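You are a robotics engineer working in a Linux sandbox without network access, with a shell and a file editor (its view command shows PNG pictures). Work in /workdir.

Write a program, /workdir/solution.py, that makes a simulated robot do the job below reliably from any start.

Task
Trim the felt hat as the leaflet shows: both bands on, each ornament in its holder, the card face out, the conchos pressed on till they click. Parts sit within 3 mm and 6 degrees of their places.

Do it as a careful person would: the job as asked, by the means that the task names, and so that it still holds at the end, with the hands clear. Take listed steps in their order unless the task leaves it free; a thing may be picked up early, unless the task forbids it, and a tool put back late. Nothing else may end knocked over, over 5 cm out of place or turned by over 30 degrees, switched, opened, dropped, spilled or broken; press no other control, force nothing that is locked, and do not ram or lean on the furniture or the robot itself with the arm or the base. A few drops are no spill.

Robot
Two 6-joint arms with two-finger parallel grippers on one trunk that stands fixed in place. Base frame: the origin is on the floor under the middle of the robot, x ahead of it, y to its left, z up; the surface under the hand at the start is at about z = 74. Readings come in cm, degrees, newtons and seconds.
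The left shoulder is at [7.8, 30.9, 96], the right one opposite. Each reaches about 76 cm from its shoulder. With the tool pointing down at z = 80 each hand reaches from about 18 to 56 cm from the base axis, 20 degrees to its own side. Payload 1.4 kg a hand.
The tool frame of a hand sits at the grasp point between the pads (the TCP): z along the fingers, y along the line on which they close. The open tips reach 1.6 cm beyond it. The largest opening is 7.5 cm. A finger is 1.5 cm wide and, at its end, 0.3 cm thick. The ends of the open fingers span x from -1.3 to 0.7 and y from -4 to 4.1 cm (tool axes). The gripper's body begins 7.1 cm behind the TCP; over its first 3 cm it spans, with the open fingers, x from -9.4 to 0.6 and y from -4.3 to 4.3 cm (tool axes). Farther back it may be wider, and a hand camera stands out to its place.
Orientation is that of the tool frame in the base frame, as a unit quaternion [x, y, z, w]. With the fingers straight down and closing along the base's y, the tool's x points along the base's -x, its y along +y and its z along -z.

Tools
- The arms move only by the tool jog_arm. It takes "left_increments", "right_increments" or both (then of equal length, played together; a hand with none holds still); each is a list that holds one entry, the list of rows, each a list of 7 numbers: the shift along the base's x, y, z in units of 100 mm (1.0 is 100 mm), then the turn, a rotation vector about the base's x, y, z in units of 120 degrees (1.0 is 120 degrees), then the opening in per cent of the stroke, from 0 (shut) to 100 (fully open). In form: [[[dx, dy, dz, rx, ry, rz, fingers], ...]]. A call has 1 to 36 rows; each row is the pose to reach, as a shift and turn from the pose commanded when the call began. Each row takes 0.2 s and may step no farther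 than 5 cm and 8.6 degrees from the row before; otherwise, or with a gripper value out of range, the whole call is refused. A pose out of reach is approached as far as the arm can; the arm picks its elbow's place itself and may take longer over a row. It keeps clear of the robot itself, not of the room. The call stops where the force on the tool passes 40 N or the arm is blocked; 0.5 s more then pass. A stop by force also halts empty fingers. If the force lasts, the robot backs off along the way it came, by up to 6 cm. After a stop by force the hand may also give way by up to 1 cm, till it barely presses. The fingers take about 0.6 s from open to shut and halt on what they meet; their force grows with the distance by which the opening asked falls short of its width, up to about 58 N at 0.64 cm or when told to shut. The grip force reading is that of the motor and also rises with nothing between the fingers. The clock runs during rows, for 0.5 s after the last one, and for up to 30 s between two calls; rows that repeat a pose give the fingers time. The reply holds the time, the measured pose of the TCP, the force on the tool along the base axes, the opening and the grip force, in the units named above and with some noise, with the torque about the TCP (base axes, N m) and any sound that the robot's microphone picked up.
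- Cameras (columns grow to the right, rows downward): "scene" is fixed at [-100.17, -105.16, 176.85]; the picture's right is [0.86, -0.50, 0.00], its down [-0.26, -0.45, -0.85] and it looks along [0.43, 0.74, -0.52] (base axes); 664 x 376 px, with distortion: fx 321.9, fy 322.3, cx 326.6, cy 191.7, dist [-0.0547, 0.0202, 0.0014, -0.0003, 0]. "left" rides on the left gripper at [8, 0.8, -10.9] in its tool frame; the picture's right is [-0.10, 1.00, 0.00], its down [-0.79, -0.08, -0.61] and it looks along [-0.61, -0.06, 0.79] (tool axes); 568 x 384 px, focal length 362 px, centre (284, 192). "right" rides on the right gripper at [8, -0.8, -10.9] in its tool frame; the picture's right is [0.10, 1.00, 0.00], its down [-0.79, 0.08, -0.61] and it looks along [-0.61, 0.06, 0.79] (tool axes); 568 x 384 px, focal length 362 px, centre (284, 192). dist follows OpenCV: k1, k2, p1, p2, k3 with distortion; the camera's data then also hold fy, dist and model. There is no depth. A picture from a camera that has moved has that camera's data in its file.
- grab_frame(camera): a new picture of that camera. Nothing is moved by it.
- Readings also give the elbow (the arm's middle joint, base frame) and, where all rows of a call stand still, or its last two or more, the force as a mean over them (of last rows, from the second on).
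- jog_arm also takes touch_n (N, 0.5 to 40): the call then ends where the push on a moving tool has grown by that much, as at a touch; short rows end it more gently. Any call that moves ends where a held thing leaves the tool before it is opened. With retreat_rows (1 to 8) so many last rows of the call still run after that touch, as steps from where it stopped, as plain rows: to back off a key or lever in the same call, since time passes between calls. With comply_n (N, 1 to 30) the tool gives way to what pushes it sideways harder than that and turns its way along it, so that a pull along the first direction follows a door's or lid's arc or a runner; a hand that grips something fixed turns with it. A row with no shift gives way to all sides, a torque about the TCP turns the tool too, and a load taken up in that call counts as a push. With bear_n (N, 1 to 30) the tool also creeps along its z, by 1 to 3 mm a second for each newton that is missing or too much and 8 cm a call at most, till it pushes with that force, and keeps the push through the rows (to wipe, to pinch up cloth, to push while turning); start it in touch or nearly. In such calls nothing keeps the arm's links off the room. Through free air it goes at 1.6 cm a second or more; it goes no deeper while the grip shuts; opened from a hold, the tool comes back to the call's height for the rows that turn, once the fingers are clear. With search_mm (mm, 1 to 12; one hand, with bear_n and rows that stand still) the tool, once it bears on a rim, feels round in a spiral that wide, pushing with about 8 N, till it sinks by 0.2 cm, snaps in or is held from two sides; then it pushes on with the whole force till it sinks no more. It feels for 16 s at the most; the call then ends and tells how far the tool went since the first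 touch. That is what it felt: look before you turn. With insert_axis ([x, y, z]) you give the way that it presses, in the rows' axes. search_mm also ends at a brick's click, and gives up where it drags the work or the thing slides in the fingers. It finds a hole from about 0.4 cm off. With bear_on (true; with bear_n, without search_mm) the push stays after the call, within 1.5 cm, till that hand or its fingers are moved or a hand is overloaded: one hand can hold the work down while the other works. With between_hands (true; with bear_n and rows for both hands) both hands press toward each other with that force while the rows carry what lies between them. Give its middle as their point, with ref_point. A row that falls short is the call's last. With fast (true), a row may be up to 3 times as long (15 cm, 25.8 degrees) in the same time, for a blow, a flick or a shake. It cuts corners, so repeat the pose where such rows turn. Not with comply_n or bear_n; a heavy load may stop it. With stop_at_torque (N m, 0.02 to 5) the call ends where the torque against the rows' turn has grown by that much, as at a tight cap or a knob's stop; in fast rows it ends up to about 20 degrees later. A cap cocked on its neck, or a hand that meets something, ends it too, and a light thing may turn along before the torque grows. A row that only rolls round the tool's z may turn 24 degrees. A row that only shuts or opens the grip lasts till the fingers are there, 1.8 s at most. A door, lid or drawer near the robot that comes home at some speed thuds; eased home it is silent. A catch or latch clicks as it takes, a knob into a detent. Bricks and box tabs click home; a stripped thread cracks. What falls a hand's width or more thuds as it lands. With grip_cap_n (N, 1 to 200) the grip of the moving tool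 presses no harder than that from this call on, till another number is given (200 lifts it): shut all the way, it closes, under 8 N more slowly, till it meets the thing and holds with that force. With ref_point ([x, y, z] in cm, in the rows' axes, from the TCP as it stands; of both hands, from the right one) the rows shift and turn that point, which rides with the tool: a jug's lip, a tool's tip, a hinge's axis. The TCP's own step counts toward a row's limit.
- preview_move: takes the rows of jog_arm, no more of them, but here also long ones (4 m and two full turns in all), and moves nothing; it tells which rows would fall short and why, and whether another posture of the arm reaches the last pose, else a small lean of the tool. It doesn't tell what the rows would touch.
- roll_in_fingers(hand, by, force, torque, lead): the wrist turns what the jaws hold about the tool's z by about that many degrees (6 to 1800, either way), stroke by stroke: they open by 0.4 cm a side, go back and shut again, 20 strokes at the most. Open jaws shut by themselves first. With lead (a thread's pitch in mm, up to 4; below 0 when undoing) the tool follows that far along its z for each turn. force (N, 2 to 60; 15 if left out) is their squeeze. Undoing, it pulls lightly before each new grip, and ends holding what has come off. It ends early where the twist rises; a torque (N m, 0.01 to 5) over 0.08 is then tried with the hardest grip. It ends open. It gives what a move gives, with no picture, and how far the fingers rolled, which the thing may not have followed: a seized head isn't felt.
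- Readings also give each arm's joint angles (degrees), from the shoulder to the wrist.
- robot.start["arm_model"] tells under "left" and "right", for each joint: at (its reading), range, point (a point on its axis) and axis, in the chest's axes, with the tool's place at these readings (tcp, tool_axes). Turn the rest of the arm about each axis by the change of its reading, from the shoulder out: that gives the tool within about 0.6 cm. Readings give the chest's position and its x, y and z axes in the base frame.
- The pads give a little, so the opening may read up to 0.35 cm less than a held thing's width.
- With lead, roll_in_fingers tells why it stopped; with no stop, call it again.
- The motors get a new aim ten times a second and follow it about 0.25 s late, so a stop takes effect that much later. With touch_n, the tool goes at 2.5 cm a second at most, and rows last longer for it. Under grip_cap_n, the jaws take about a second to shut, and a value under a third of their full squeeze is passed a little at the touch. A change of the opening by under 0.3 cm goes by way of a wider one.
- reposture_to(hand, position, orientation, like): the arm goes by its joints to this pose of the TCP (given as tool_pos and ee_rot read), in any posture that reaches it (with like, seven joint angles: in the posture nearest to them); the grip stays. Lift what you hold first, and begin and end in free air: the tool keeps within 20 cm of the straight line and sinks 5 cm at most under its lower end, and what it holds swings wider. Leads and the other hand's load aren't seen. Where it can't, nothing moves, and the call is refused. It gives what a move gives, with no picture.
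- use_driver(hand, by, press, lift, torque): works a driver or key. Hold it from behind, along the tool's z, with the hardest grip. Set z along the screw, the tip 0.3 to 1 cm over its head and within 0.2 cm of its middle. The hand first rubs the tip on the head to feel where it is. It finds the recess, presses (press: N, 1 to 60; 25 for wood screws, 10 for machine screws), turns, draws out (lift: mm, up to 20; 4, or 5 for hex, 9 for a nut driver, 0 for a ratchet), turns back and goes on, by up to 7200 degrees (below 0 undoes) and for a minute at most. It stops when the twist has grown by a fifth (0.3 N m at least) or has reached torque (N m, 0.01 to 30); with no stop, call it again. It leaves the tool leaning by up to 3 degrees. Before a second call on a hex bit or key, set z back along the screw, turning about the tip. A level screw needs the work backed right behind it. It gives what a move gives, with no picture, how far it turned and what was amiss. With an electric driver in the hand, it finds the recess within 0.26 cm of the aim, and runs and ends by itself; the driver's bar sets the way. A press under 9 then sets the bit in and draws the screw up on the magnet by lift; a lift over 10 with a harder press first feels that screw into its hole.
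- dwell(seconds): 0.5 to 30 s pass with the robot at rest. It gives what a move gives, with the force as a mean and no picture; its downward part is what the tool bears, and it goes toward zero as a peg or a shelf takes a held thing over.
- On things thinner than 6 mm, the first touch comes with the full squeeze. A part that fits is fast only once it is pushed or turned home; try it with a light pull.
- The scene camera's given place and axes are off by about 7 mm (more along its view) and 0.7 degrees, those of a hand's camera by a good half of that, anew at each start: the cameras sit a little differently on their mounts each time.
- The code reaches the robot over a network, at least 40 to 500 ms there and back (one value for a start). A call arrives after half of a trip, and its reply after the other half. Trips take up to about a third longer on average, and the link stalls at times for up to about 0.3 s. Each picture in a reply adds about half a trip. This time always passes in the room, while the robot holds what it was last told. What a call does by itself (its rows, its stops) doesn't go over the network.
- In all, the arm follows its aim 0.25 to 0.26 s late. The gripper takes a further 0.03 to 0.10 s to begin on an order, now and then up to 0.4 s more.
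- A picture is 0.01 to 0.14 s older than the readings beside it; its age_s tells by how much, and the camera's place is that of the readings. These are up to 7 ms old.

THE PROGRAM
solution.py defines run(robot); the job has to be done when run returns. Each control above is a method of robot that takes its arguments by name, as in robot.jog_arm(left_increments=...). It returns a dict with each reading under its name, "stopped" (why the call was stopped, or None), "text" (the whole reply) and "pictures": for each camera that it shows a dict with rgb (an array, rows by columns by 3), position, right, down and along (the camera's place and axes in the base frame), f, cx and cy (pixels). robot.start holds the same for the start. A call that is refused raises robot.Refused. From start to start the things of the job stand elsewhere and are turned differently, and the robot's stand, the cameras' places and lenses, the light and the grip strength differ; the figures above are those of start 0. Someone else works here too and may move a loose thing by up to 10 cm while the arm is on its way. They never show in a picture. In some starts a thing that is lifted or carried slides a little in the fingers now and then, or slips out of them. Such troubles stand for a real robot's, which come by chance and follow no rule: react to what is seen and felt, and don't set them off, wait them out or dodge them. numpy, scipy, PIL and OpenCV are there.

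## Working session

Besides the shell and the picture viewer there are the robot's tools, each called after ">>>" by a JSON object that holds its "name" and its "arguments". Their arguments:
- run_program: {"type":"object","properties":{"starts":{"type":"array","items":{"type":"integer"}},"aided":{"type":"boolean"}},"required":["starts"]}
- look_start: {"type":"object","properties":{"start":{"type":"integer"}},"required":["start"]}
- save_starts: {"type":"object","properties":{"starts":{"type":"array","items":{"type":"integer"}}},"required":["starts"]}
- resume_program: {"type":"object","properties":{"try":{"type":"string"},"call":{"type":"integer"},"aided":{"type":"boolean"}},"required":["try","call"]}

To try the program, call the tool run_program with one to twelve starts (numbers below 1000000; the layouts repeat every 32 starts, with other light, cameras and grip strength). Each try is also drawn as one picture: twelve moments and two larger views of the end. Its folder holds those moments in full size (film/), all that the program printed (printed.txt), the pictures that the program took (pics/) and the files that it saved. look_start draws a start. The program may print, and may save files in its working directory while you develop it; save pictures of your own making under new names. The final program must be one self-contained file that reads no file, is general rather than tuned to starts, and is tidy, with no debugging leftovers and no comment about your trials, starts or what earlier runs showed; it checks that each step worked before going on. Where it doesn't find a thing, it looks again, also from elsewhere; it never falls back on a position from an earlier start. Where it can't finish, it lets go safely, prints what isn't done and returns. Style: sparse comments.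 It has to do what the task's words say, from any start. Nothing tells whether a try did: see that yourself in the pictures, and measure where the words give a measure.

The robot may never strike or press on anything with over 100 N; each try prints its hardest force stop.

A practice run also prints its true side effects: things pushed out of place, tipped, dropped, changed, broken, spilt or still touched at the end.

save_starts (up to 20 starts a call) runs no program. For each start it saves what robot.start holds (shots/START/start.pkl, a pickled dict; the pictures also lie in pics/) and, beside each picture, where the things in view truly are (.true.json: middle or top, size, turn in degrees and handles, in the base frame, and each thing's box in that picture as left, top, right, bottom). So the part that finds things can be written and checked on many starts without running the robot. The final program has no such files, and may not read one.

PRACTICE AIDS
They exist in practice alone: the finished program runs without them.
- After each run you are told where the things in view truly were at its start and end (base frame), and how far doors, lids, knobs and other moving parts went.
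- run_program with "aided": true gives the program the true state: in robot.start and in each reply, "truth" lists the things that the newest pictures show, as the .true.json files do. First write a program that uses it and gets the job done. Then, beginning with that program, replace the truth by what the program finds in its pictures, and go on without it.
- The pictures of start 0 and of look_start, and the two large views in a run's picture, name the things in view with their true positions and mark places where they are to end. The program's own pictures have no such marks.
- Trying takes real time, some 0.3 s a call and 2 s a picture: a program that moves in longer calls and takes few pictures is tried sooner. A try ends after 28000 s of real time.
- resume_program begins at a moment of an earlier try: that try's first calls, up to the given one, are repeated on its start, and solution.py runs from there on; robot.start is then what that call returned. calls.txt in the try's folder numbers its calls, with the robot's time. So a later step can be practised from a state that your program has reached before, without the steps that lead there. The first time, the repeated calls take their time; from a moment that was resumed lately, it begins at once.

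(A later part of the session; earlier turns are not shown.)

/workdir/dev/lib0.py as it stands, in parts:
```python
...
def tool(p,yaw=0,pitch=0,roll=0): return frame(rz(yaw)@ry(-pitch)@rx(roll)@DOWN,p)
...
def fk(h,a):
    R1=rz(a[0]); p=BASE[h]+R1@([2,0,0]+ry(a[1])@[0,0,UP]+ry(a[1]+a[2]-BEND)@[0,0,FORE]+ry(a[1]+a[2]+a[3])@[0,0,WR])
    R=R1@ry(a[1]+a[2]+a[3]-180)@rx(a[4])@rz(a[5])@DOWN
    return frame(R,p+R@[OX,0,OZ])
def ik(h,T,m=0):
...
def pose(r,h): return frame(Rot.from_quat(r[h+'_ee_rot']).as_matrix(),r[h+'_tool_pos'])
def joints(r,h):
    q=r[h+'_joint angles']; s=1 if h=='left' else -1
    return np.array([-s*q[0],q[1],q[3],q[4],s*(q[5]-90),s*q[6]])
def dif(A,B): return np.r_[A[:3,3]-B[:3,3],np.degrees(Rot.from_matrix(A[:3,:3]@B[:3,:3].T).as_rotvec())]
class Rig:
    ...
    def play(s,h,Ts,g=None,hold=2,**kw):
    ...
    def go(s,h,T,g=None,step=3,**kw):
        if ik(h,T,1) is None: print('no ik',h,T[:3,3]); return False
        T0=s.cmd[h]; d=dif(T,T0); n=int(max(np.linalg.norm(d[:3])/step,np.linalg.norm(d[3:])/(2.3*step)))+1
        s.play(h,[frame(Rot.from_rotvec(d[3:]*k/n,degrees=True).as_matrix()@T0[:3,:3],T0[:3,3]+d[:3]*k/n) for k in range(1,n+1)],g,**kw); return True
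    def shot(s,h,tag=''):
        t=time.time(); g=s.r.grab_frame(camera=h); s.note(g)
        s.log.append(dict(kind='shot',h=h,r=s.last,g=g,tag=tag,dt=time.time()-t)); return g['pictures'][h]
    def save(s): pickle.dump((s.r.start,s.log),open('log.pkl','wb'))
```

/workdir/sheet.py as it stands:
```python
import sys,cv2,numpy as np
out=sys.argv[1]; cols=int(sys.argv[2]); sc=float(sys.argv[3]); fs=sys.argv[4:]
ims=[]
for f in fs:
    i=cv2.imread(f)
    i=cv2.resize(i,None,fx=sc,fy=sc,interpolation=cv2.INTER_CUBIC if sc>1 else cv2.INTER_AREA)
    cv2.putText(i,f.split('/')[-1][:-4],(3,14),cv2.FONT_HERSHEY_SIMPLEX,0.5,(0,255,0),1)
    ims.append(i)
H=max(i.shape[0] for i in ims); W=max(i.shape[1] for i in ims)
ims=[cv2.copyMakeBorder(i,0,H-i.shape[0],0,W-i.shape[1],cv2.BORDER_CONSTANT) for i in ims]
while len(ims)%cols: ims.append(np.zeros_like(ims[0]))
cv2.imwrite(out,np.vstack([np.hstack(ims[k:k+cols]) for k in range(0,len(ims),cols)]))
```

>>> {"name": "run_program", "arguments": {"starts": [0,1,2,3,4,37,6,7,8,9,10,11], "aided": true}}

```text
start 0: the program ran to its end; ended at 52 s after 32 calls; force stops 0; side effects: none; picture: runs/008_start0/film.png
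truly, at the start (base frame, cm): western felt hat middle [38.7, -17.4, 79.6], turned 90.0 degrees; leather hat band middle [33.8, 12.6, 76.2], turned -90.0 degrees; turquoise bead hat band middle [33.7, -48.8, 76.0], turned -88.0 degrees; barred pheasant feather middle [49.1, 15.8, 82.6], turned -90.0 degrees; teal feather middle [49.4, 4.2, 82.0], turned -90.0 degrees; red feather middle [49.2, 21.6, 81.4], turned -90.0 degrees; dried button flower middle [49.2, 10.0, 80.3], turned -90.0 degrees; star hat pick middle [50.5, -56.6, 78.7], turned -87.0 degrees; heart hat pick middle [50.0, -45.0, 78.5], turned -88.0 degrees; daisy hat pick middle [50.3, -50.8, 78.6], turned -87.0 degrees; small playing card middle [49.5, -39.4, 77.8], turned -88.0 degrees; silver concho middle [26.5, 27.3, 74.5], turned -142.0 degrees; hat pick board middle [38.2, -48.6, 75.5], turned -88.0 degrees; feather board middle [37.5, 13.0, 75.9], turned -90.0 degrees; hat trimming leaflet middle [70.9, -20.8, 87.3], turned -104.0 degrees
truly, at the end (base frame, cm): western felt hat middle [38.7, -17.4, 79.6], turned 90.0 degrees; leather hat band middle [33.8, 12.6, 76.2], turned -90.0 degrees; turquoise bead hat band middle [33.7, -48.8, 76.0], turned -88.0 degrees; barred pheasant feather middle [49.1, 15.8, 82.6], turned -90.0 degrees; teal feather middle [49.4, 4.2, 82.0], turned -90.0 degrees; red feather middle [49.2, 21.6, 81.4], turned -90.0 degrees; dried button flower middle [49.2, 10.0, 80.3], turned -90.0 degrees; star hat pick middle [50.5, -56.6, 78.7], turned -87.0 degrees; heart hat pick middle [50.0, -45.0, 78.5], turned -88.0 degrees; daisy hat pick middle [50.3, -50.8, 78.6], turned -87.0 degrees; small playing card middle [49.5, -39.4, 77.8], turned -88.0 degrees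; silver concho middle [60.1, 9.8, 74.5], turned -86.0 degrees; silver concho middle [64.9, 10.6, 74.5], turned -38.0 degrees; hat pick board middle [38.2, -48.6, 75.5], turned -88.0 degrees; feather board middle [37.5, 13.0, 75.9], turned -90.0 degrees

start 1: the program ran to its end; ended at 57 s after 32 calls; force stops 0; side effects: none; picture: runs/008_start1/film.png
truly, at the start (base frame, cm): western felt hat middle [48.3, -8.0, 79.6], turned -88.0 degrees; leather hat band middle [39.1, 24.5, 76.2], turned -95.0 degrees; turquoise bead hat band middle [35.9, -41.9, 76.0], turned -85.0 degrees; barred pheasant feather middle [54.7, 26.1, 82.6], turned -95.0 degrees; teal feather middle [53.8, 14.6, 82.0], turned -95.0 degrees; dried button flower middle [54.2, 20.4, 80.3], turned -95.0 degrees; heart hat pick middle [52.0, -37.3, 78.5], turned -85.0 degrees; daisy hat pick middle [52.5, -43.1, 78.6], turned -85.0 degrees; small playing card middle [51.2, -31.7, 77.8], turned -85.0 degrees; silver concho middle [58.6, 21.1, 74.9], turned 80.0 degrees; hat pick board middle [40.3, -41.5, 75.5], turned -85.0 degrees; feather board middle [42.8, 24.5, 75.9], turned -95.0 degrees
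truly, at the end (base frame, cm): western felt hat middle [48.3, -8.0, 79.6], turned -88.0 degrees; leather hat band middle [39.1, 24.5, 76.2], turned -95.0 degrees; turquoise bead hat band middle [35.9, -41.9, 76.0], turned -85.0 degrees; barred pheasant feather middle [54.7, 26.1, 82.6], turned -95.0 degrees; teal feather middle [53.8, 14.6, 82.0], turned -95.0 degrees; dried button flower middle [54.2, 20.4, 80.3], turned -95.0 degrees; star hat pick middle [53.0, -48.9, 78.7], turned -85.0 degrees; heart hat pick middle [52.0, -37.3, 78.5], turned -85.0 degrees; daisy hat pick middle [52.5, -43.1, 78.6], turned -85.0 degrees; small playing card middle [51.2, -31.7, 77.8], turned -85.0 degrees; silver concho middle [75.4, 17.1, 74.5], turned -26.0 degrees; silver concho middle [58.6, 21.1, 74.9], turned 80.0 degrees; silver concho middle [70.9, 23.3, 74.5], turned -146.0 degrees; hat pick board middle [40.3, -41.5, 75.5], turned -85.0 degrees; feather board middle [42.8, 24.5, 75.9], turned -95.0 degrees

start 2: the program ran to its end; ended at 63 s after 32 calls; force stops 0; side effects: none; picture: runs/008_start2/film.png
truly, at the start (base frame, cm): western felt hat middle [42.5, -9.0, 79.6], turned -90.0 degrees; leather hat band middle [33.8, 21.5, 76.2], turned -92.0 degrees; turquoise bead hat band middle [31.8, -40.7, 76.0], turned -94.0 degrees; barred pheasant feather middle [49.3, 24.2, 82.6], turned -92.0 degrees; teal feather middle [49.2, 12.6, 82.0], turned -92.0 degrees; red feather middle [49.5, 30.0, 81.4], turned -92.0 degrees; dried button flower middle [49.1, 18.4, 80.3], turned -92.0 degrees; star hat pick middle [47.7, -50.2, 78.7], turned -93.0 degrees; heart hat pick middle [48.5, -38.7, 78.5], turned -94.0 degrees; daisy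 hat pick middle [48.1, -44.4, 78.6], turned -93.0 degrees; small playing card middle [48.5, -33.0, 77.8], turned -94.0 degrees; silver concho middle [41.4, 43.2, 74.5], turned 119.0 degrees; silver concho middle [46.2, 26.2, 75.3], turned -156.0 degrees; silver concho middle [50.6, 43.9, 74.5], turned -151.0 degrees; hat pick board middle [36.3, -41.0, 75.5], turned -94.0 degrees; feather board middle [37.5, 21.8, 75.9], turned -92.0 degrees
truly, at the end (base frame, cm): western felt hat middle [42.5, -9.0, 79.6], turned -90.0 degrees; leather hat band middle [33.8, 21.5, 76.2], turned -92.0 degrees; turquoise bead hat band middle [31.8, -40.7, 76.0], turned -94.0 degrees; barred pheasant feather middle [49.3, 24.2, 82.6], turned -92.0 degrees; teal feather middle [49.2, 12.6, 82.0], turned -92.0 degrees; red feather middle [49.5, 30.0, 81.4], turned -92.0 degrees; dried button flower middle [49.1, 18.4, 80.3], turned -92.0 degrees; star hat pick middle [47.7, -50.2, 78.7], turned -93.0 degrees; heart hat pick middle [48.5, -38.7, 78.5], turned -94.0 degrees; small playing card middle [48.5, -33.0, 77.8], turned -94.0 degrees; silver concho middle [46.2, 26.2, 75.3], turned -156.0 degrees; hat pick board middle [36.3, -41.0, 75.5], turned -94.0 degrees; feather board middle [37.5, 21.8, 75.9], turned -92.0 degrees

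start 3: the program ran to its end; ended at 59 s after 32 calls; force stops 0; side effects: none; picture: runs/008_start3/film.png
truly, at the start (base frame, cm): western felt hat middle [36.2, -14.2, 79.6], turned -90.0 degrees; leather hat band middle [27.2, 17.4, 76.2], turned -95.0 degrees; turquoise bead hat band middle [27.5, -47.3, 76.0], turned -81.0 degrees; barred pheasant feather middle [42.8, 19.3, 82.6], turned -95.0 degrees; teal feather middle [42.1, 7.7, 82.0], turned -95.0 degrees; red feather middle [43.3, 25.1, 81.4], turned -95.0 degrees; dried button flower middle [42.4, 13.5, 80.3], turned -95.0 degrees; heart hat pick middle [43.3, -41.7, 78.5], turned -81.0 degrees; daisy hat pick middle [44.2, -47.4, 78.6], turned -81.0 degrees; small playing card middle [42.1, -36.2, 77.8], turned -81.0 degrees; silver concho middle [53.3, 19.1, 74.5], turned 161.0 degrees; silver concho middle [49.7, 8.8, 74.5], turned 60.0 degrees; hat pick board middle [32.0, -46.6, 75.5], turned -81.0 degrees; hat trimming leaflet middle [64.5, -13.6, 87.3], turned -87.0 degrees; feather board middle [31.0, 17.5, 75.9], turned -95.0 degrees
truly, at the end (base frame, cm): western felt hat middle [36.2, -14.2, 79.6], turned -90.0 degrees; leather hat band middle [27.2, 17.4, 76.2], turned -95.0 degrees; turquoise bead hat band middle [27.5, -47.3, 76.0], turned -81.0 degrees; barred pheasant feather middle [42.8, 19.3, 82.6], turned -95.0 degrees; teal feather middle [42.1, 7.7, 82.0], turned -95.0 degrees; red feather middle [43.3, 25.1, 81.4], turned -95.0 degrees; dried button flower middle [42.4, 13.5, 80.3], turned -95.0 degrees; star hat pick middle [45.1, -53.2, 78.7], turned -81.0 degrees; heart hat pick middle [43.3, -41.7, 78.5], turned -81.0 degrees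; daisy hat pick middle [44.2, -47.4, 78.6], turned -81.0 degrees; small playing card middle [42.1, -36.2, 77.8], turned -81.0 degrees; silver concho middle [53.3, 19.1, 74.5], turned 161.0 degrees; silver concho middle [49.7, 8.8, 74.5], turned 60.0 degrees; hat pick board middle [32.0, -46.6, 75.5], turned -81.0 degrees; feather board middle [31.0, 17.5, 75.9], turned -95.0 degrees

start 4: the program ran to its end; ended at 56 s after 32 calls; force stops 0; side effects: none; picture: runs/008_start4/film.png
truly, at the start (base frame, cm): western felt hat middle [38.7, -4.6, 79.6], turned -87.0 degrees; leather hat band middle [28.8, 27.6, 76.2], turned -90.0 degrees; turquoise bead hat band middle [28.3, -36.2, 76.0], turned -91.0 degrees; barred pheasant feather middle [44.1, 30.8, 82.6], turned -90.0 degrees; teal feather middle [44.4, 19.2, 82.0], turned -90.0 degrees; red feather middle [44.2, 36.6, 81.4], turned -90.0 degrees; dried button flower middle [44.2, 25.0, 80.3], turned -90.0 degrees; star hat pick middle [44.6, -45.0, 78.7], turned -91.0 degrees; heart hat pick middle [44.9, -33.5, 78.5], turned -91.0 degrees; daisy hat pick middle [44.7, -39.2, 78.6], turned -91.0 degrees; small playing card middle [44.7, -27.8, 77.8], turned -91.0 degrees; silver concho middle [38.8, 49.4, 74.5], turned 62.0 degrees; hat pick board middle [32.8, -36.3, 75.5], turned -91.0 degrees; feather board middle [32.5, 28.0, 75.9], turned -90.0 degrees
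truly, at the end (base frame, cm): western felt hat middle [38.7, -4.6, 79.6], turned -87.0 degrees; leather hat band middle [28.8, 27.6, 76.2], turned -90.0 degrees; turquoise bead hat band middle [28.3, -36.2, 76.0], turned -91.0 degrees; barred pheasant feather middle [44.1, 30.8, 82.6], turned -90.0 degrees; teal feather middle [44.4, 19.2, 82.0], turned -90.0 degrees; dried button flower middle [44.2, 25.0, 80.3], turned -90.0 degrees; star hat pick middle [44.6, -45.0, 78.7], turned -91.0 degrees; heart hat pick middle [44.9, -33.5, 78.5], turned -91.0 degrees; daisy hat pick middle [44.7, -39.2, 78.6], turned -91.0 degrees; small playing card middle [44.7, -27.8, 77.8], turned -91.0 degrees; silver concho middle [56.7, 26.9, 74.5], turned -171.0 degrees; silver concho middle [62.4, 26.9, 74.5], turned 63.0 degrees; hat pick board middle [32.8, -36.3, 75.5], turned -91.0 degrees; feather board middle [32.5, 28.0, 75.9], turned -90.0 degrees

start 37: the program ran to its end; ended at 64 s after 32 calls; force stops 0; side effects: none; picture: runs/008_start37/film.png
truly, at the start (base frame, cm): western felt hat middle [37.8, -7.5, 79.6], turned -87.0 degrees; leather hat band middle [27.8, 25.6, 76.2], turned -96.0 degrees; turquoise bead hat band middle [26.4, -40.2, 76.0], turned -96.0 degrees; barred pheasant feather middle [43.4, 27.2, 82.6], turned -96.0 degrees; teal feather middle [42.5, 15.7, 82.0], turned -96.0 degrees; red feather middle [44.0, 33.0, 81.4], turned -96.0 degrees; dried button flower middle [42.9, 21.5, 80.3], turned -96.0 degrees; star hat pick middle [41.8, -50.5, 78.7], turned -96.0 degrees; heart hat pick middle [43.1, -39.0, 78.5], turned -96.0 degrees; daisy hat pick middle [42.4, -44.7, 78.6], turned -96.0 degrees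; small playing card middle [43.4, -33.3, 77.8], turned -96.0 degrees; silver concho middle [56.8, 31.0, 74.5], turned 96.0 degrees; silver concho middle [28.3, 25.7, 75.3], turned -96.0 degrees; hat pick board middle [30.9, -40.7, 75.5], turned -96.0 degrees; feather board middle [31.5, 25.6, 75.9], turned -96.0 degrees
truly, at the end (base frame, cm): western felt hat middle [37.8, -7.5, 79.6], turned -87.0 degrees; leather hat band middle [27.8, 25.6, 76.2], turned -96.0 degrees; turquoise bead hat band middle [26.4, -40.2, 76.0], turned -96.0 degrees; barred pheasant feather middle [43.4, 27.2, 82.6], turned -96.0 degrees; teal feather middle [42.5, 15.7, 82.0], turned -96.0 degrees; red feather middle [44.0, 33.0, 81.4], turned -96.0 degrees; dried button flower middle [42.9, 21.5, 80.3], turned -96.0 degrees; star hat pick middle [41.8, -50.5, 78.7], turned -96.0 degrees; heart hat pick middle [43.1, -39.0, 78.5], turned -96.0 degrees; daisy hat pick middle [42.4, -44.7, 78.6], turned -96.0 degrees; small playing card middle [43.4, -33.3, 77.8], turned -96.0 degrees; silver concho middle [56.8, 31.0, 74.5], turned 96.0 degrees; silver concho middle [57.2, 18.8, 74.5], turned 87.0 degrees; hat pick board middle [30.9, -40.7, 75.5], turned -96.0 degrees; feather board middle [31.5, 25.6, 75.9], turned -96.0 degrees

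start 6: the program ran to its end; ended at 55 s after 32 calls; force stops 0; side effects: none; picture: runs/008_start6/film.png
truly, at the start (base frame, cm): western felt hat middle [37.5, -14.0, 79.6], turned -90.0 degrees; leather hat band middle [26.0, 30.2, 76.2], turned 94.0 degrees; turquoise bead hat band middle [26.6, -44.4, 76.0], turned -92.0 degrees; barred pheasant feather middle [43.5, 19.9, 82.6], turned -91.0 degrees; teal feather middle [43.6, 8.3, 82.0], turned -91.0 degrees; red feather middle [43.7, 25.7, 81.4], turned -91.0 degrees; dried button flower middle [43.5, 14.2, 80.3], turned -91.0 degrees; star hat pick middle [42.8, -53.4, 78.7], turned -92.0 degrees; heart hat pick middle [43.1, -41.9, 78.5], turned -92.0 degrees; daisy hat pick middle [42.9, -47.6, 78.6], turned -92.0 degrees; small playing card middle [43.0, -36.2, 77.8], turned -92.0 degrees; silver concho middle [61.4, 24.3, 74.5], turned -119.0 degrees; silver concho middle [40.2, 6.7, 75.3], turned -31.0 degrees; hat pick board middle [31.0, -44.6, 75.5], turned -92.0 degrees; feather board middle [31.8, 17.3, 75.9], turned -91.0 degrees; hat trimming leaflet middle [65.6, -12.4, 87.3], turned -92.0 degrees
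truly, at the end (base frame, cm): western felt hat middle [37.5, -14.0, 79.6], turned -90.0 degrees; turquoise bead hat band middle [26.6, -44.4, 76.0], turned -92.0 degrees; barred pheasant feather middle [43.5, 19.9, 82.6], turned -91.0 degrees; teal feather middle [43.6, 8.3, 82.0], turned -91.0 degrees; red feather middle [43.7, 25.7, 81.4], turned -91.0 degrees; dried button flower middle [43.5, 14.2, 80.3], turned -91.0 degrees; star hat pick middle [42.8, -53.4, 78.7], turned -92.0 degrees; daisy hat pick middle [42.9, -47.6, 78.6], turned -92.0 degrees; small playing card middle [43.0, -36.2, 77.8], turned -92.0 degrees; silver concho middle [61.4, 24.3, 74.5], turned -119.0 degrees; silver concho middle [64.2, 14.5, 74.5], turned -40.0 degrees; silver concho middle [40.2, 6.7, 75.3], turned -31.0 degrees; hat pick board middle [31.0, -44.6, 75.5], turned -92.0 degrees; feather board middle [31.8, 17.3, 75.9], turned -91.0 degrees

start 7: the program ran to its end; ended at 53 s after 32 calls; force stops 0; side effects: none; picture: runs/008_start7/film.png
truly, at the start (base frame, cm): western felt hat middle [38.0, -7.4, 79.6], turned -90.0 degrees; leather hat band middle [28.8, 22.6, 76.2], turned -90.0 degrees; turquoise bead hat band middle [28.7, -40.0, 76.0], turned -94.0 degrees; barred pheasant feather middle [44.1, 25.8, 82.6], turned -90.0 degrees; teal feather middle [44.4, 14.2, 82.0], turned -90.0 degrees; red feather middle [44.2, 31.6, 81.4], turned -90.0 degrees; dried button flower middle [44.2, 20.0, 80.3], turned -90.0 degrees; star hat pick middle [44.4, -49.6, 78.7], turned -94.0 degrees; heart hat pick middle [45.3, -38.1, 78.5], turned -94.0 degrees; daisy hat pick middle [44.8, -43.8, 78.6], turned -94.0 degrees; small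 playing card middle [45.4, -32.4, 77.8], turned -94.0 degrees; silver concho middle [35.9, 44.2, 74.5], turned 46.0 degrees; silver concho middle [25.9, 39.5, 74.5], turned 126.0 degrees; hat pick board middle [33.2, -40.3, 75.5], turned -94.0 degrees; feather board middle [32.5, 23.0, 75.9], turned -90.0 degrees
truly, at the end (base frame, cm): western felt hat middle [38.0, -7.4, 79.6], turned -90.0 degrees; leather hat band middle [28.8, 22.6, 76.2], turned -90.0 degrees; turquoise bead hat band middle [28.7, -40.0, 76.0], turned -94.0 degrees; barred pheasant feather middle [44.1, 25.8, 82.6], turned -90.0 degrees; teal feather middle [44.4, 14.2, 82.0], turned -90.0 degrees; red feather middle [44.2, 31.6, 81.4], turned -90.0 degrees; dried button flower middle [44.2, 20.0, 80.3], turned -90.0 degrees; star hat pick middle [44.4, -49.6, 78.7], turned -94.0 degrees; heart hat pick middle [45.3, -38.1, 78.5], turned -94.0 degrees; daisy hat pick middle [44.8, -43.8, 78.6], turned -94.0 degrees; small playing card middle [45.4, -32.4, 77.8], turned -94.0 degrees; silver concho middle [48.2, 34.2, 75.0], turned 83.0 degrees; hat pick board middle [33.2, -40.3, 75.5], turned -94.0 degrees; feather board middle [32.5, 23.0, 75.9], turned -90.0 degrees

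start 8: the program ran to its end; ended at 60 s after 32 calls; force stops 0; side effects: none; picture: runs/008_start8/film.png
truly, at the start (base frame, cm): western felt hat middle [42.5, -4.0, 79.6], turned -90.0 degrees; leather hat band middle [32.8, 28.4, 76.2], turned -90.0 degrees; turquoise bead hat band middle [31.5, -35.8, 76.0], turned -86.0 degrees; barred pheasant feather middle [48.2, 31.4, 82.6], turned -90.0 degrees; teal feather middle [48.4, 19.9, 82.0], turned -90.0 degrees; red feather middle [48.3, 37.3, 81.4], turned -90.0 degrees; dried button flower middle [48.2, 25.7, 80.3], turned -90.0 degrees; star hat pick middle [48.5, -43.0, 78.7], turned -86.0 degrees; heart hat pick middle [47.6, -31.5, 78.5], turned -86.0 degrees; daisy hat pick middle [48.0, -37.3, 78.6], turned -86.0 degrees; silver concho middle [55.2, 28.0, 74.5], turned -39.0 degrees; silver concho middle [43.1, 47.4, 74.5], turned -180.0 degrees; feather board middle [36.6, 28.7, 75.9], turned -90.0 degrees; hat pick board middle [35.9, -35.4, 75.5], turned -86.0 degrees
truly, at the end (base frame, cm): western felt hat middle [42.5, -4.0, 79.6], turned -90.0 degrees; leather hat band middle [32.8, 28.4, 76.2], turned -90.0 degrees; turquoise bead hat band middle [31.5, -35.8, 76.0], turned -86.0 degrees; barred pheasant feather middle [48.2, 31.4, 82.6], turned -90.0 degrees; teal feather middle [48.4, 19.9, 82.0], turned -90.0 degrees; red feather middle [48.3, 37.3, 81.4], turned -90.0 degrees; dried button flower middle [48.2, 25.7, 80.3], turned -90.0 degrees; star hat pick middle [48.5, -43.0, 78.7], turned -86.0 degrees; heart hat pick middle [47.6, -31.5, 78.5], turned -86.0 degrees; daisy hat pick middle [48.0, -37.3, 78.6], turned -86.0 degrees; small playing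 card middle [46.9, -25.9, 77.8], turned -86.0 degrees; silver concho middle [55.2, 28.0, 74.5], turned -39.0 degrees; silver concho middle [43.1, 47.4, 74.5], turned -180.0 degrees; hat pick board middle [35.9, -35.4, 75.5], turned -86.0 degrees; feather board middle [36.6, 28.7, 75.9], turned -90.0 degrees

start 9: the program ran to its end; ended at 55 s after 32 calls; force stops 0; side effects: none; picture: runs/008_start9/film.png
truly, at the start (base frame, cm): western felt hat middle [39.3, -9.6, 79.6], turned -88.0 degrees; leather hat band middle [27.0, 24.2, 76.2], turned -83.0 degrees; turquoise bead hat band middle [27.9, -40.7, 76.0], turned -90.0 degrees; barred pheasant feather middle [44.2, 24.0, 82.6], turned -91.0 degrees; teal feather middle [44.3, 12.4, 82.0], turned -91.0 degrees; red feather middle [44.3, 29.8, 81.4], turned -91.0 degrees; dried button flower middle [44.2, 18.2, 80.3], turned -91.0 degrees; star hat pick middle [44.4, -49.1, 78.7], turned -89.0 degrees; heart hat pick middle [44.3, -37.5, 78.5], turned -89.0 degrees; daisy hat pick middle [44.3, -43.3, 78.6], turned -89.0 degrees; small playing card middle [44.0, -31.9, 77.8], turned -90.0 degrees; silver concho middle [44.7, 41.7, 74.5], turned -13.0 degrees; hat pick board middle [32.4, -40.7, 75.5], turned -90.0 degrees; feather board middle [32.5, 21.3, 75.9], turned -91.0 degrees
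truly, at the end (base frame, cm): western felt hat middle [39.3, -9.6, 79.6], turned -88.0 degrees; leather hat band middle [27.0, 24.2, 76.2], turned -83.0 degrees; turquoise bead hat band middle [27.9, -40.7, 76.0], turned -90.0 degrees; barred pheasant feather middle [44.2, 24.0, 82.6], turned -91.0 degrees; teal feather middle [44.3, 12.4, 82.0], turned -91.0 degrees; red feather middle [44.3, 29.8, 81.4], turned -91.0 degrees; dried button flower middle [44.2, 18.2, 80.3], turned -91.0 degrees; star hat pick middle [44.4, -49.1, 78.7], turned -89.0 degrees; heart hat pick middle [44.3, -37.5, 78.5], turned -89.0 degrees; small playing card middle [44.0, -31.9, 77.8], turned -90.0 degrees; silver concho middle [53.8, 26.6, 74.5], turned 19.0 degrees; hat pick board middle [32.4, -40.7, 75.5], turned -90.0 degrees; feather board middle [32.5, 21.3, 75.9], turned -91.0 degrees

start 10: the program ran to its end; ended at 58 s after 32 calls; force stops 0; side effects: none; picture: runs/008_start10/film.png
truly, at the start (base frame, cm): western felt hat middle [37.5, -9.0, 79.6], turned -90.0 degrees; leather hat band middle [26.7, 21.7, 76.2], turned -92.0 degrees; turquoise bead hat band middle [28.5, -42.1, 76.0], turned -81.0 degrees; barred pheasant feather middle [42.1, 24.4, 82.6], turned -92.0 degrees; teal feather middle [42.0, 12.8, 82.0], turned -92.0 degrees; red feather middle [42.3, 30.2, 81.4], turned -92.0 degrees; dried button flower middle [42.0, 18.6, 80.3], turned -92.0 degrees; star hat pick middle [46.1, -47.9, 78.7], turned -81.0 degrees; heart hat pick middle [44.2, -36.5, 78.5], turned -81.0 degrees; daisy hat pick middle [45.2, -42.2, 78.6], turned -81.0 degrees; small playing card middle [43.1, -31.0, 77.8], turned -81.0 degrees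; silver concho middle [30.4, 42.7, 74.5], turned 129.0 degrees; silver concho middle [50.9, 22.1, 74.5], turned 83.0 degrees; hat pick board middle [32.9, -41.4, 75.5], turned -81.0 degrees; feather board middle [30.4, 22.0, 75.9], turned -92.0 degrees
truly, at the end (base frame, cm): western felt hat middle [37.5, -9.0, 79.6], turned -90.0 degrees; leather hat band middle [26.7, 21.7, 76.2], turned -92.0 degrees; turquoise bead hat band middle [28.5, -42.1, 76.0], turned -81.0 degrees; barred pheasant feather middle [42.1, 24.4, 82.6], turned -92.0 degrees; teal feather middle [42.0, 12.8, 82.0], turned -92.0 degrees; red feather middle [42.3, 30.2, 81.4], turned -92.0 degrees; dried button flower middle [42.0, 18.6, 80.3], turned -92.0 degrees; star hat pick middle [46.1, -47.9, 78.7], turned -81.0 degrees; heart hat pick middle [44.2, -36.5, 78.5], turned -81.0 degrees; small playing card middle [43.1, -31.0, 77.8], turned -81.0 degrees; silver concho middle [50.9, 22.1, 74.5], turned 83.0 degrees; hat pick board middle [32.9, -41.4, 75.5], turned -81.0 degrees; feather board middle [30.4, 22.0, 75.9], turned -92.0 degrees

start 11: the program ran to its end; ended at 58 s after 32 calls; force stops 0; side effects: none; picture: runs/008_start11/film.png
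truly, at the start (base frame, cm): western felt hat middle [34.9, -4.8, 79.6], turned 5.0 degrees; leather hat band middle [28.8, 27.6, 76.2], turned -90.0 degrees; turquoise bead hat band middle [25.0, -35.1, 76.0], turned -91.0 degrees; barred pheasant feather middle [44.1, 30.8, 82.6], turned -90.0 degrees; teal feather middle [44.4, 19.2, 82.0], turned -90.0 degrees; red feather middle [44.2, 36.6, 81.4], turned -90.0 degrees; dried button flower middle [44.2, 25.0, 80.3], turned -90.0 degrees; star hat pick middle [41.3, -43.8, 78.7], turned -90.0 degrees; heart hat pick middle [41.4, -32.2, 78.5], turned -90.0 degrees; daisy hat pick middle [41.3, -38.0, 78.6], turned -90.0 degrees; small playing card middle [41.2, -26.6, 77.8], turned -91.0 degrees; silver concho middle [29.3, 32.7, 75.3], turned -90.0 degrees; silver concho middle [42.7, 44.4, 74.5], turned -31.0 degrees; silver concho middle [49.2, 40.5, 74.5], turned -160.0 degrees; hat pick board middle [29.5, -35.2, 75.5], turned -91.0 degrees; feather board middle [32.5, 28.0, 75.9], turned -90.0 degrees
truly, at the end (base frame, cm): western felt hat middle [34.9, -4.8, 79.6], turned 5.0 degrees; leather hat band middle [28.8, 27.6, 76.2], turned -90.0 degrees; turquoise bead hat band middle [25.0, -35.1, 76.0], turned -91.0 degrees; barred pheasant feather middle [44.1, 30.8, 82.6], turned -90.0 degrees; teal feather middle [44.4, 19.2, 82.0], turned -90.0 degrees; red feather middle [44.2, 36.6, 81.4], turned -90.0 degrees; dried button flower middle [44.2, 25.0, 80.3], turned -90.0 degrees; star hat pick middle [41.3, -43.8, 78.7], turned -90.0 degrees; heart hat pick middle [41.4, -32.2, 78.5], turned -90.0 degrees; daisy hat pick middle [41.3, -38.0, 78.6], turned -90.0 degrees; small playing card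 middle [41.2, -26.6, 77.8], turned -91.0 degrees; hat pick board middle [29.5, -35.2, 75.5], turned -91.0 degrees; feather board middle [32.5, 28.0, 75.9], turned -90.0 degrees
```

```bash
cd /workdir; cat > dev/e4.py <<'EOF'
def run(robot):
    a=Rig(robot); tr=a.truth
    x,y,_=tr['western felt hat']['centre']
    try:
      if x>42:
        a.go('left',tool((30,8,98),0),100)
        a.go('right',tool((30,-18,100),90,35),100)
        for yaw,g in ((0,100),(0,0),(90,0),(90,100),(-90,30),(45,0)):
            a.go('left',tool((28 if yaw==0 else 31,8,98),yaw),g); a.shot('right','fing')
      else:
        h='right'; rng=np.random.default_rng(int(x*10))
        T=tool((36,-20,90),60); a.go(h,T); q=ik(h,T)
        for j in range(6):
            for sgn in (1,-1):
                for k in range(9):
                    q=q.copy(); q[j]+=sgn*0.3; a.play(h,[fk(h,q)],hold=0); a.log[-1]['tag']=('step',j,sgn)
        amp=np.array([0.5,1.3,1.2,1.1,1.0,1.0])
        for k in range(9):
            T=tool(np.array((36,-20,90))+rng.uniform(-.5,.5,3),60); q=ik(h,T)
            seq=[[.8,1.2,-.1,-1.1,-1.1,0,1,1,0,-.9,-.9,0,.8,.8,0,-.7,-.7,0,.6,.6,0,-.5,-.5,0],[.9,-.9,.9,-.9,.9,-.9,.8,-.8,.7,-.7,.6,-.6,0],[0]][k%3]
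            a.play(h,[fk(h,q)],hold=0)
            a.play(h,[fk(h,q+amp*f*np.array([1,1,-1,1,1,1])) for f in seq],hold=0); a.log[-1]['tag']=('dither',k%3)
    except Exception as e: print(e)
    a.save()
EOF
cat dev/lib0.py dev/e4.py > solution.py
```

```text
(no output)
```

>>> {"name": "run_program", "arguments": {"starts": [2,3], "aided": true}}

```text
start 2: the program ran to its end; ended at 23 s after 12 calls; force stops 0; side effects: none; picture: runs/009_start2/film.png
truly, at the start (base frame, cm): western felt hat middle [42.5, -9.0, 79.6], turned -90.0 degrees; leather hat band middle [33.8, 21.5, 76.2], turned -92.0 degrees; turquoise bead hat band middle [31.8, -40.7, 76.0], turned -94.0 degrees; barred pheasant feather middle [49.3, 24.2, 82.6], turned -92.0 degrees; teal feather middle [49.2, 12.6, 82.0], turned -92.0 degrees; red feather middle [49.5, 30.0, 81.4], turned -92.0 degrees; dried button flower middle [49.1, 18.4, 80.3], turned -92.0 degrees; star hat pick middle [47.7, -50.2, 78.7], turned -93.0 degrees; heart hat pick middle [48.5, -38.7, 78.5], turned -94.0 degrees; daisy hat pick middle [48.1, -44.4, 78.6], turned -93.0 degrees; small playing card middle [48.5, -33.0, 77.8], turned -94.0 degrees; silver concho middle [41.4, 43.2, 74.5], turned 119.0 degrees; silver concho middle [46.2, 26.2, 75.3], turned -156.0 degrees; silver concho middle [50.6, 43.9, 74.5], turned -151.0 degrees; hat pick board middle [36.3, -41.0, 75.5], turned -94.0 degrees; feather board middle [37.5, 21.8, 75.9], turned -92.0 degrees
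truly, at the end (base frame, cm): western felt hat middle [42.5, -9.0, 79.6], turned -90.0 degrees; leather hat band middle [33.8, 21.5, 76.2], turned -92.0 degrees; turquoise bead hat band middle [31.8, -40.7, 76.0], turned -94.0 degrees; barred pheasant feather middle [49.3, 24.2, 82.6], turned -92.0 degrees; teal feather middle [49.2, 12.6, 82.0], turned -92.0 degrees; red feather middle [49.5, 30.0, 81.4], turned -92.0 degrees; dried button flower middle [49.1, 18.4, 80.3], turned -92.0 degrees; star hat pick middle [47.7, -50.2, 78.7], turned -93.0 degrees; small playing card middle [48.5, -33.0, 77.8], turned -94.0 degrees; silver concho middle [41.4, 43.2, 74.5], turned 119.0 degrees; silver concho middle [46.2, 26.2, 75.3], turned -156.0 degrees; silver concho middle [50.6, 43.9, 74.5], turned -151.0 degrees; feather board middle [37.5, 21.8, 75.9], turned -92.0 degrees; hat pick board middle [36.3, -41.0, 75.5], turned -94.0 degrees
no ik left [31.  8. 98.]
no ik left [31.  8. 98.]

start 3: the program ran to its end; ended at 138 s after 127 calls; force stops 0; side effects: none; picture: runs/009_start3/film.png
truly, at the start (base frame, cm): western felt hat middle [36.2, -14.2, 79.6], turned -90.0 degrees; leather hat band middle [27.2, 17.4, 76.2], turned -95.0 degrees; turquoise bead hat band middle [27.5, -47.3, 76.0], turned -81.0 degrees; barred pheasant feather middle [42.8, 19.3, 82.6], turned -95.0 degrees; teal feather middle [42.1, 7.7, 82.0], turned -95.0 degrees; red feather middle [43.3, 25.1, 81.4], turned -95.0 degrees; dried button flower middle [42.4, 13.5, 80.3], turned -95.0 degrees; heart hat pick middle [43.3, -41.7, 78.5], turned -81.0 degrees; daisy hat pick middle [44.2, -47.4, 78.6], turned -81.0 degrees; small playing card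 middle [42.1, -36.2, 77.8], turned -81.0 degrees; silver concho middle [53.3, 19.1, 74.5], turned 161.0 degrees; silver concho middle [49.7, 8.8, 74.5], turned 60.0 degrees; hat pick board middle [32.0, -46.6, 75.5], turned -81.0 degrees; hat trimming leaflet middle [64.5, -13.6, 87.3], turned -87.0 degrees; feather board middle [31.0, 17.5, 75.9], turned -95.0 degrees
truly, at the end (base frame, cm): western felt hat middle [36.2, -14.2, 79.6], turned -90.0 degrees; leather hat band middle [27.2, 17.4, 76.2], turned -95.0 degrees; turquoise bead hat band middle [27.5, -47.3, 76.0], turned -81.0 degrees; barred pheasant feather middle [42.8, 19.3, 82.6], turned -95.0 degrees; teal feather middle [42.1, 7.7, 82.0], turned -95.0 degrees; red feather middle [43.3, 25.1, 81.4], turned -95.0 degrees; dried button flower middle [42.4, 13.5, 80.3], turned -95.0 degrees; small playing card middle [42.1, -36.2, 77.8], turned -81.0 degrees; silver concho middle [53.3, 19.1, 74.5], turned 161.0 degrees; silver concho middle [49.7, 8.8, 74.5], turned 60.0 degrees; hat trimming leaflet middle [64.5, -13.6, 87.3], turned -87.0 degrees; hat pick board middle [32.0, -46.6, 75.5], turned -81.0 degrees; feather board middle [31.0, 17.5, 75.9], turned -95.0 degrees
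```

```bash
cd /workdir; python - <<'EOF'
import sys; sys.path.insert(0,'dev')
from lib0 import *
st,L=pickle.load(open('runs/009_start3/log.pkl','rb'))
cur=None
for e in L[1:]:
    if 'tag' not in e: continue
    t=e['tag']; qc=ik('right',e['cmd']); q=joints(e['r'],'right')
    if t[0]=='step':
        if t!=cur: print(); print(t,end=' '); cur=t
        print('%.1f(%.2f)'%(q[t[1]],qc[t[1]]-q[t[1]]),end=' ')
    else: print(); print(t,qc-q,dif(e['cmd'],pose(e['r'],'right')),end='')
print(); print(L[5]['r']['text']); print({k:v for k,v in L[5]['r'].items() if k not in('text','truth','pictures')})
st,L=pickle.load(open('runs/009_start2/log.pkl','rb'))
ims=[e['g']['pictures']['right']['rgb'][::-1,::-1] for e in L if e['kind']=='shot']
ims=[(255*(cv2.resize(x,None,fx=1.4,fy=1.4,interpolation=cv2.INTER_CUBIC)/255.)**0.6).astype(np.uint8) for x in ims]
cv2.imwrite('tmp/a.png',np.vstack([np.hstack(ims[:2]),np.hstack(ims[4:6])])[...,::-1])
EOF
```

```text
('step', 0, 1) 23.2(0.31) 23.5(0.31) 23.8(0.31) 24.2(0.21) 24.3(0.41) 24.7(0.31) 25.0(0.31) 25.4(0.21) 25.6(0.31) 
('step', 0, -1) 25.6(0.01) 25.5(-0.19) 25.3(-0.29) 25.2(-0.49) 24.9(-0.49) 24.7(-0.59) 24.4(-0.59) 24.1(-0.59) 23.7(-0.49) 
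('step', 1, 1) 18.7(0.99) 19.1(0.89) 19.2(1.09) 19.7(0.89) 19.7(1.19) 20.1(1.09) 20.7(0.79) 20.8(0.99) 21.5(0.59) 
('step', 1, -1) 21.5(0.29) 21.5(-0.01) 21.4(-0.21) 21.4(-0.51) 21.4(-0.81) 21.4(-1.11) 21.4(-1.41) 21.1(-1.41) 21.0(-1.61) 
('step', 2, 1) 99.9(0.58) 100.2(0.58) 100.6(0.48) 101.0(0.38) 101.0(0.68) 101.2(0.78) 101.8(0.48) 101.9(0.68) 102.2(0.68) 
('step', 2, -1) 102.2(0.38) 102.2(0.08) 102.2(-0.22) 102.2(-0.52) 102.1(-0.72) 102.1(-1.02) 101.6(-0.82) 101.5(-1.02) 101.0(-0.82) 
('step', 3, 1) 60.5(0.23) 60.6(0.43) 60.6(0.73) 61.2(0.43) 61.3(0.63) 61.8(0.43) 61.9(0.63) 62.3(0.53) 62.4(0.73) 
('step', 3, -1) 62.4(0.43) 62.3(0.23) 62.3(-0.07) 62.3(-0.37) 62.2(-0.57) 61.6(-0.27) 61.6(-0.57) 61.0(-0.27) 60.9(-0.47) 
('step', 4, 1) 0.2(0.10) 0.3(0.30) 0.3(0.60) 0.7(0.50) 0.8(0.70) 1.2(0.60) 1.2(0.90) 1.6(0.80) 2.0(0.70) 
('step', 4, -1) 2.1(0.30) 2.0(0.10) 1.9(-0.10) 1.9(-0.40) 1.6(-0.40) 1.6(-0.70) 1.0(-0.40) 1.0(-0.70) 0.4(-0.40) 
('step', 5, 1) 36.5(0.59) 36.5(0.89) 37.1(0.59) 37.1(0.89) 37.7(0.59) 37.8(0.79) 38.2(0.69) 38.2(0.99) 38.8(0.69) 
('step', 5, -1) 38.8(0.39) 38.8(0.09) 38.7(-0.11) 38.7(-0.41) 38.3(-0.31) 38.2(-0.51) 37.9(-0.51) 37.7(-0.61) 37.2(-0.41) 
('dither', 0) [-0.11 -0.04 -0.25  0.09  0.1   0.21] [ 0.15  0.02  0.12  0.27 -0.24  0.1 ]
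('dither', 1) [-0.12 -0.48 -0.29  0.17  0.1   0.12] [ 0.15  0.    0.32  0.29 -0.5  -0.  ]
('dither', 2) [-0.1   1.01 -0.94  0.23  0.1   0.  ] [ 0.27  0.1  -0.18 -0.02  0.26 -0.1 ]
('dither', 0) [-0.   -0.13 -0.01  0.04  0.1   0.2 ] [-0.04  0.03  0.02  0.1   0.06  0.25]
('dither', 1) [-0.26  0.2  -0.15 -0.06  0.1   0.26] [ 0.12 -0.09 -0.06  0.04  0.16 -0.  ]
('dither', 2) [-0.12 -0.08 -0.52  0.5   0.1  -0.08] [ 0.07  0.01  0.27  0.16 -0.04 -0.16]
('dither', 0) [-0.03 -0.06 -0.18  0.23  0.1   0.13] [-0.01 -0.01  0.08  0.04  0.16  0.1 ]
('dither', 1) [ 0.16  0.47 -0.26  0.2   0.1  -0.06] [ 0.03  0.11 -0.1  -0.07  0.36  0.1 ]
('dither', 2) [-0.19  1.04 -0.96  0.62  0.1   0.49] [ 0.19 -0.04 -0.12 -0.09  0.61  0.25]
time: 7.5
left_tool_pos: [27.93, 44.2, 99.44]
left_ee_rot: [-0.006, 1.0, 0.002, -0.007]
left_wrist_force: [0.1, 0.1, 0.1]
left_wrist_torque: [-0.02, 0.0, 0.01]
left_grip_width: 7.51
left_gripper_force: 0.1
left_joint angles: [-28.1, 6.5, 0.0, 94.6, 79.5, 90.5, -27.5]
left_elbow: [10.7, 32.28, 122.34]
right_tool_pos: [35.94, -19.23, 90.58]
right_ee_rot: [-0.503, 0.864, 0.001, 0.009]
right_wrist_force: [0.4, -1.2, 2.3]
right_wrist_torque: [0.02, 0.06, -0.04]
right_grip_width: 7.49
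right_gripper_force: 0.0
right_joint angles: [24.3, 18.6, 0.0, 99.7, 60.6, 89.8, -36.1]
right_elbow: [15.36, -25.65, 121.29]
right joints allow a turn about the tool's z of: [160.0, -80.0]
chest position: [0.0, 0.01, 96.0]
chest axes: [[1.0, 0.0, 0.0], [0.0, 1.0, 0.0], [0.0, 0.0, 1.0]]
{'stopped': None, 'time': 7.5, 'left_tool_pos': [27.93, 44.2, 99.44], 'left_ee_rot': [-0.006, 1.0, 0.002, -0.007], 'left_wrist_force': [0.1, 0.1, 0.1], 'left_wrist_torque': [-0.02, 0.0, 0.01], 'left_grip_width': 7.51, 'left_gripper_force': 0.1, 'left_joint angles': [-28.1, 6.5, 0.0, 94.6, 79.5, 90.5, -27.5], 'left_elbow': [10.7, 32.28, 122.34], 'right_tool_pos': [35.94, -19.23, 90.58], 'right_ee_rot': [-0.503, 0.864, 0.001, 0.009], 'right_wrist_force': [0.4, -1.2, 2.3], 'right_wrist_torque': [0.02, 0.06, -0.04], 'right_grip_width': 7.49, 'right_gripper_force': 0.0, 'right_joint angles': [24.3, 18.6, 0.0, 99.7, 60.6, 89.8, -36.1], 'right_elbow': [15.36, -25.65, 121.29], "right joints allow a turn about the tool's z of": [160.0, -80.0], 'chest position': [0.0, 0.01, 96.0], 'chest axes': [[1.0, 0.0, 0.0], [0.0, 1.0, 0.0], [0.0, 0.0, 1.0]]}
```

View /workdir/tmp/a.png

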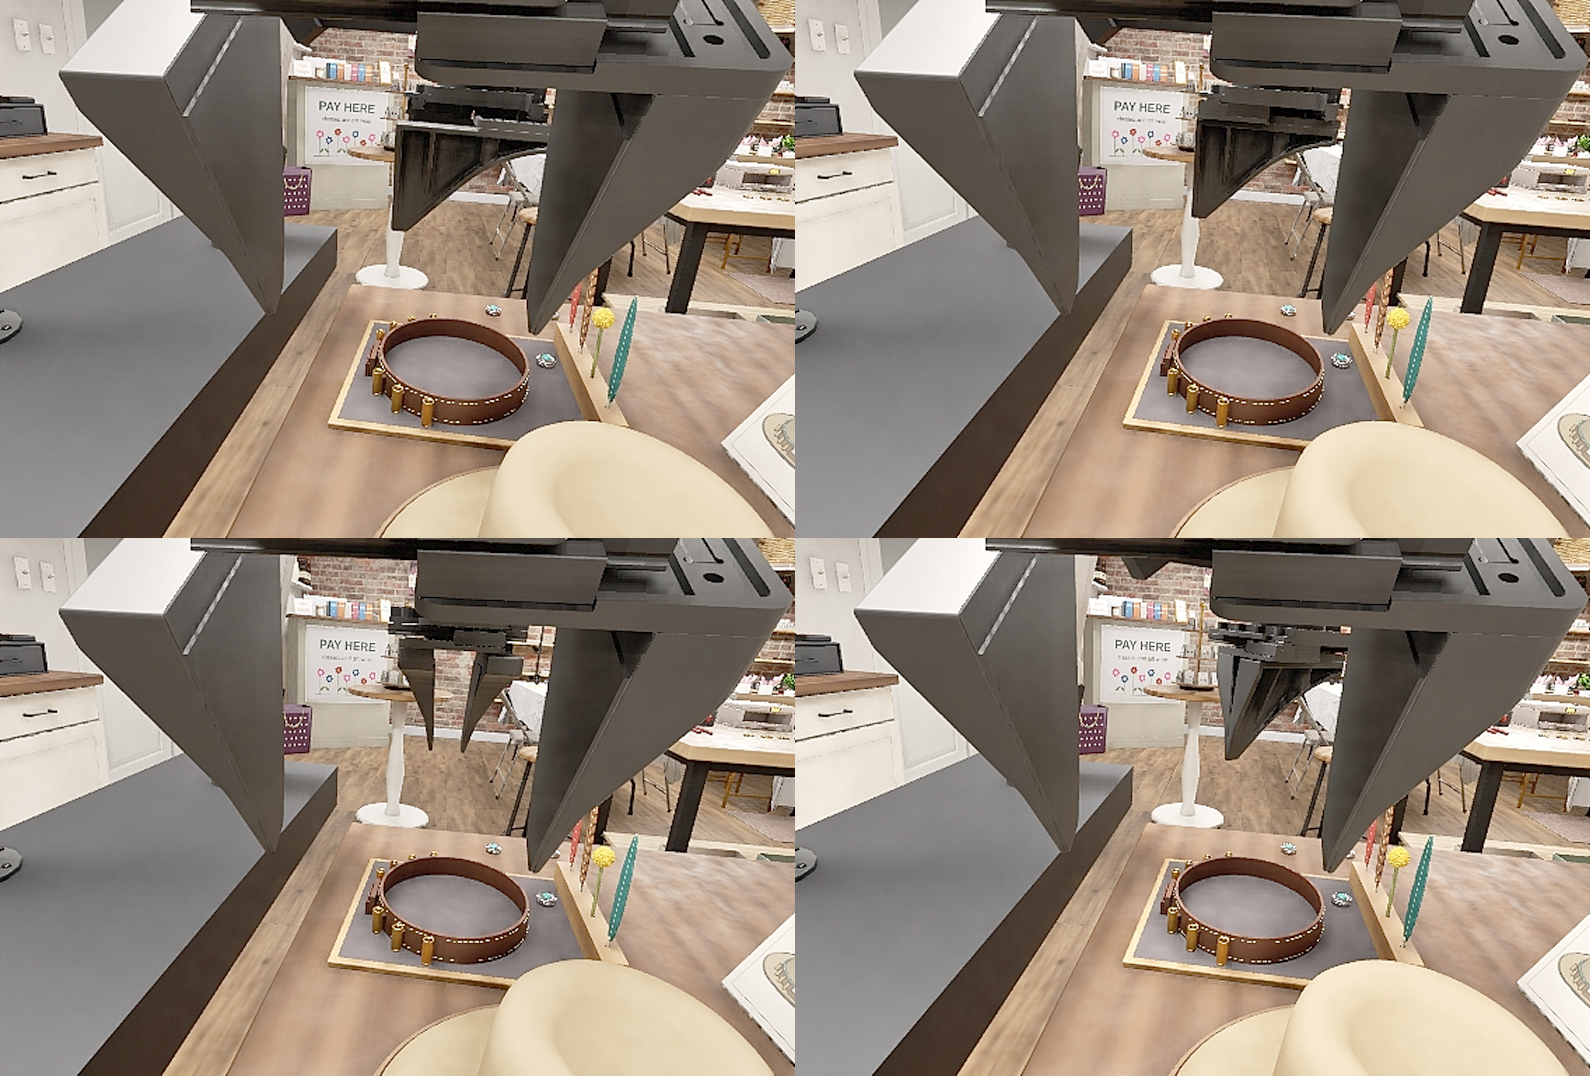

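```bash
cd /workdir
python sheet.py tmp/a.png 4 0.75 $(for s in 0 1 2 3 4 37 6 7 8 9 10 11; do ls runs/008_start$s/pics/*left.png | sed -n '2p'; done); cat runs/008_start0/pics/002_left.json
```

```text
{"position": [20.6, 30.86, 111.22], "right": [0.1079, 0.9942, -0.0069], "down": [0.8338, -0.0867, 0.5452], "along": [0.5415, -0.0645, -0.8382], "f": 361.8, "cx": 284.0, "cy": 192.0, "age_s": 0.028}
```

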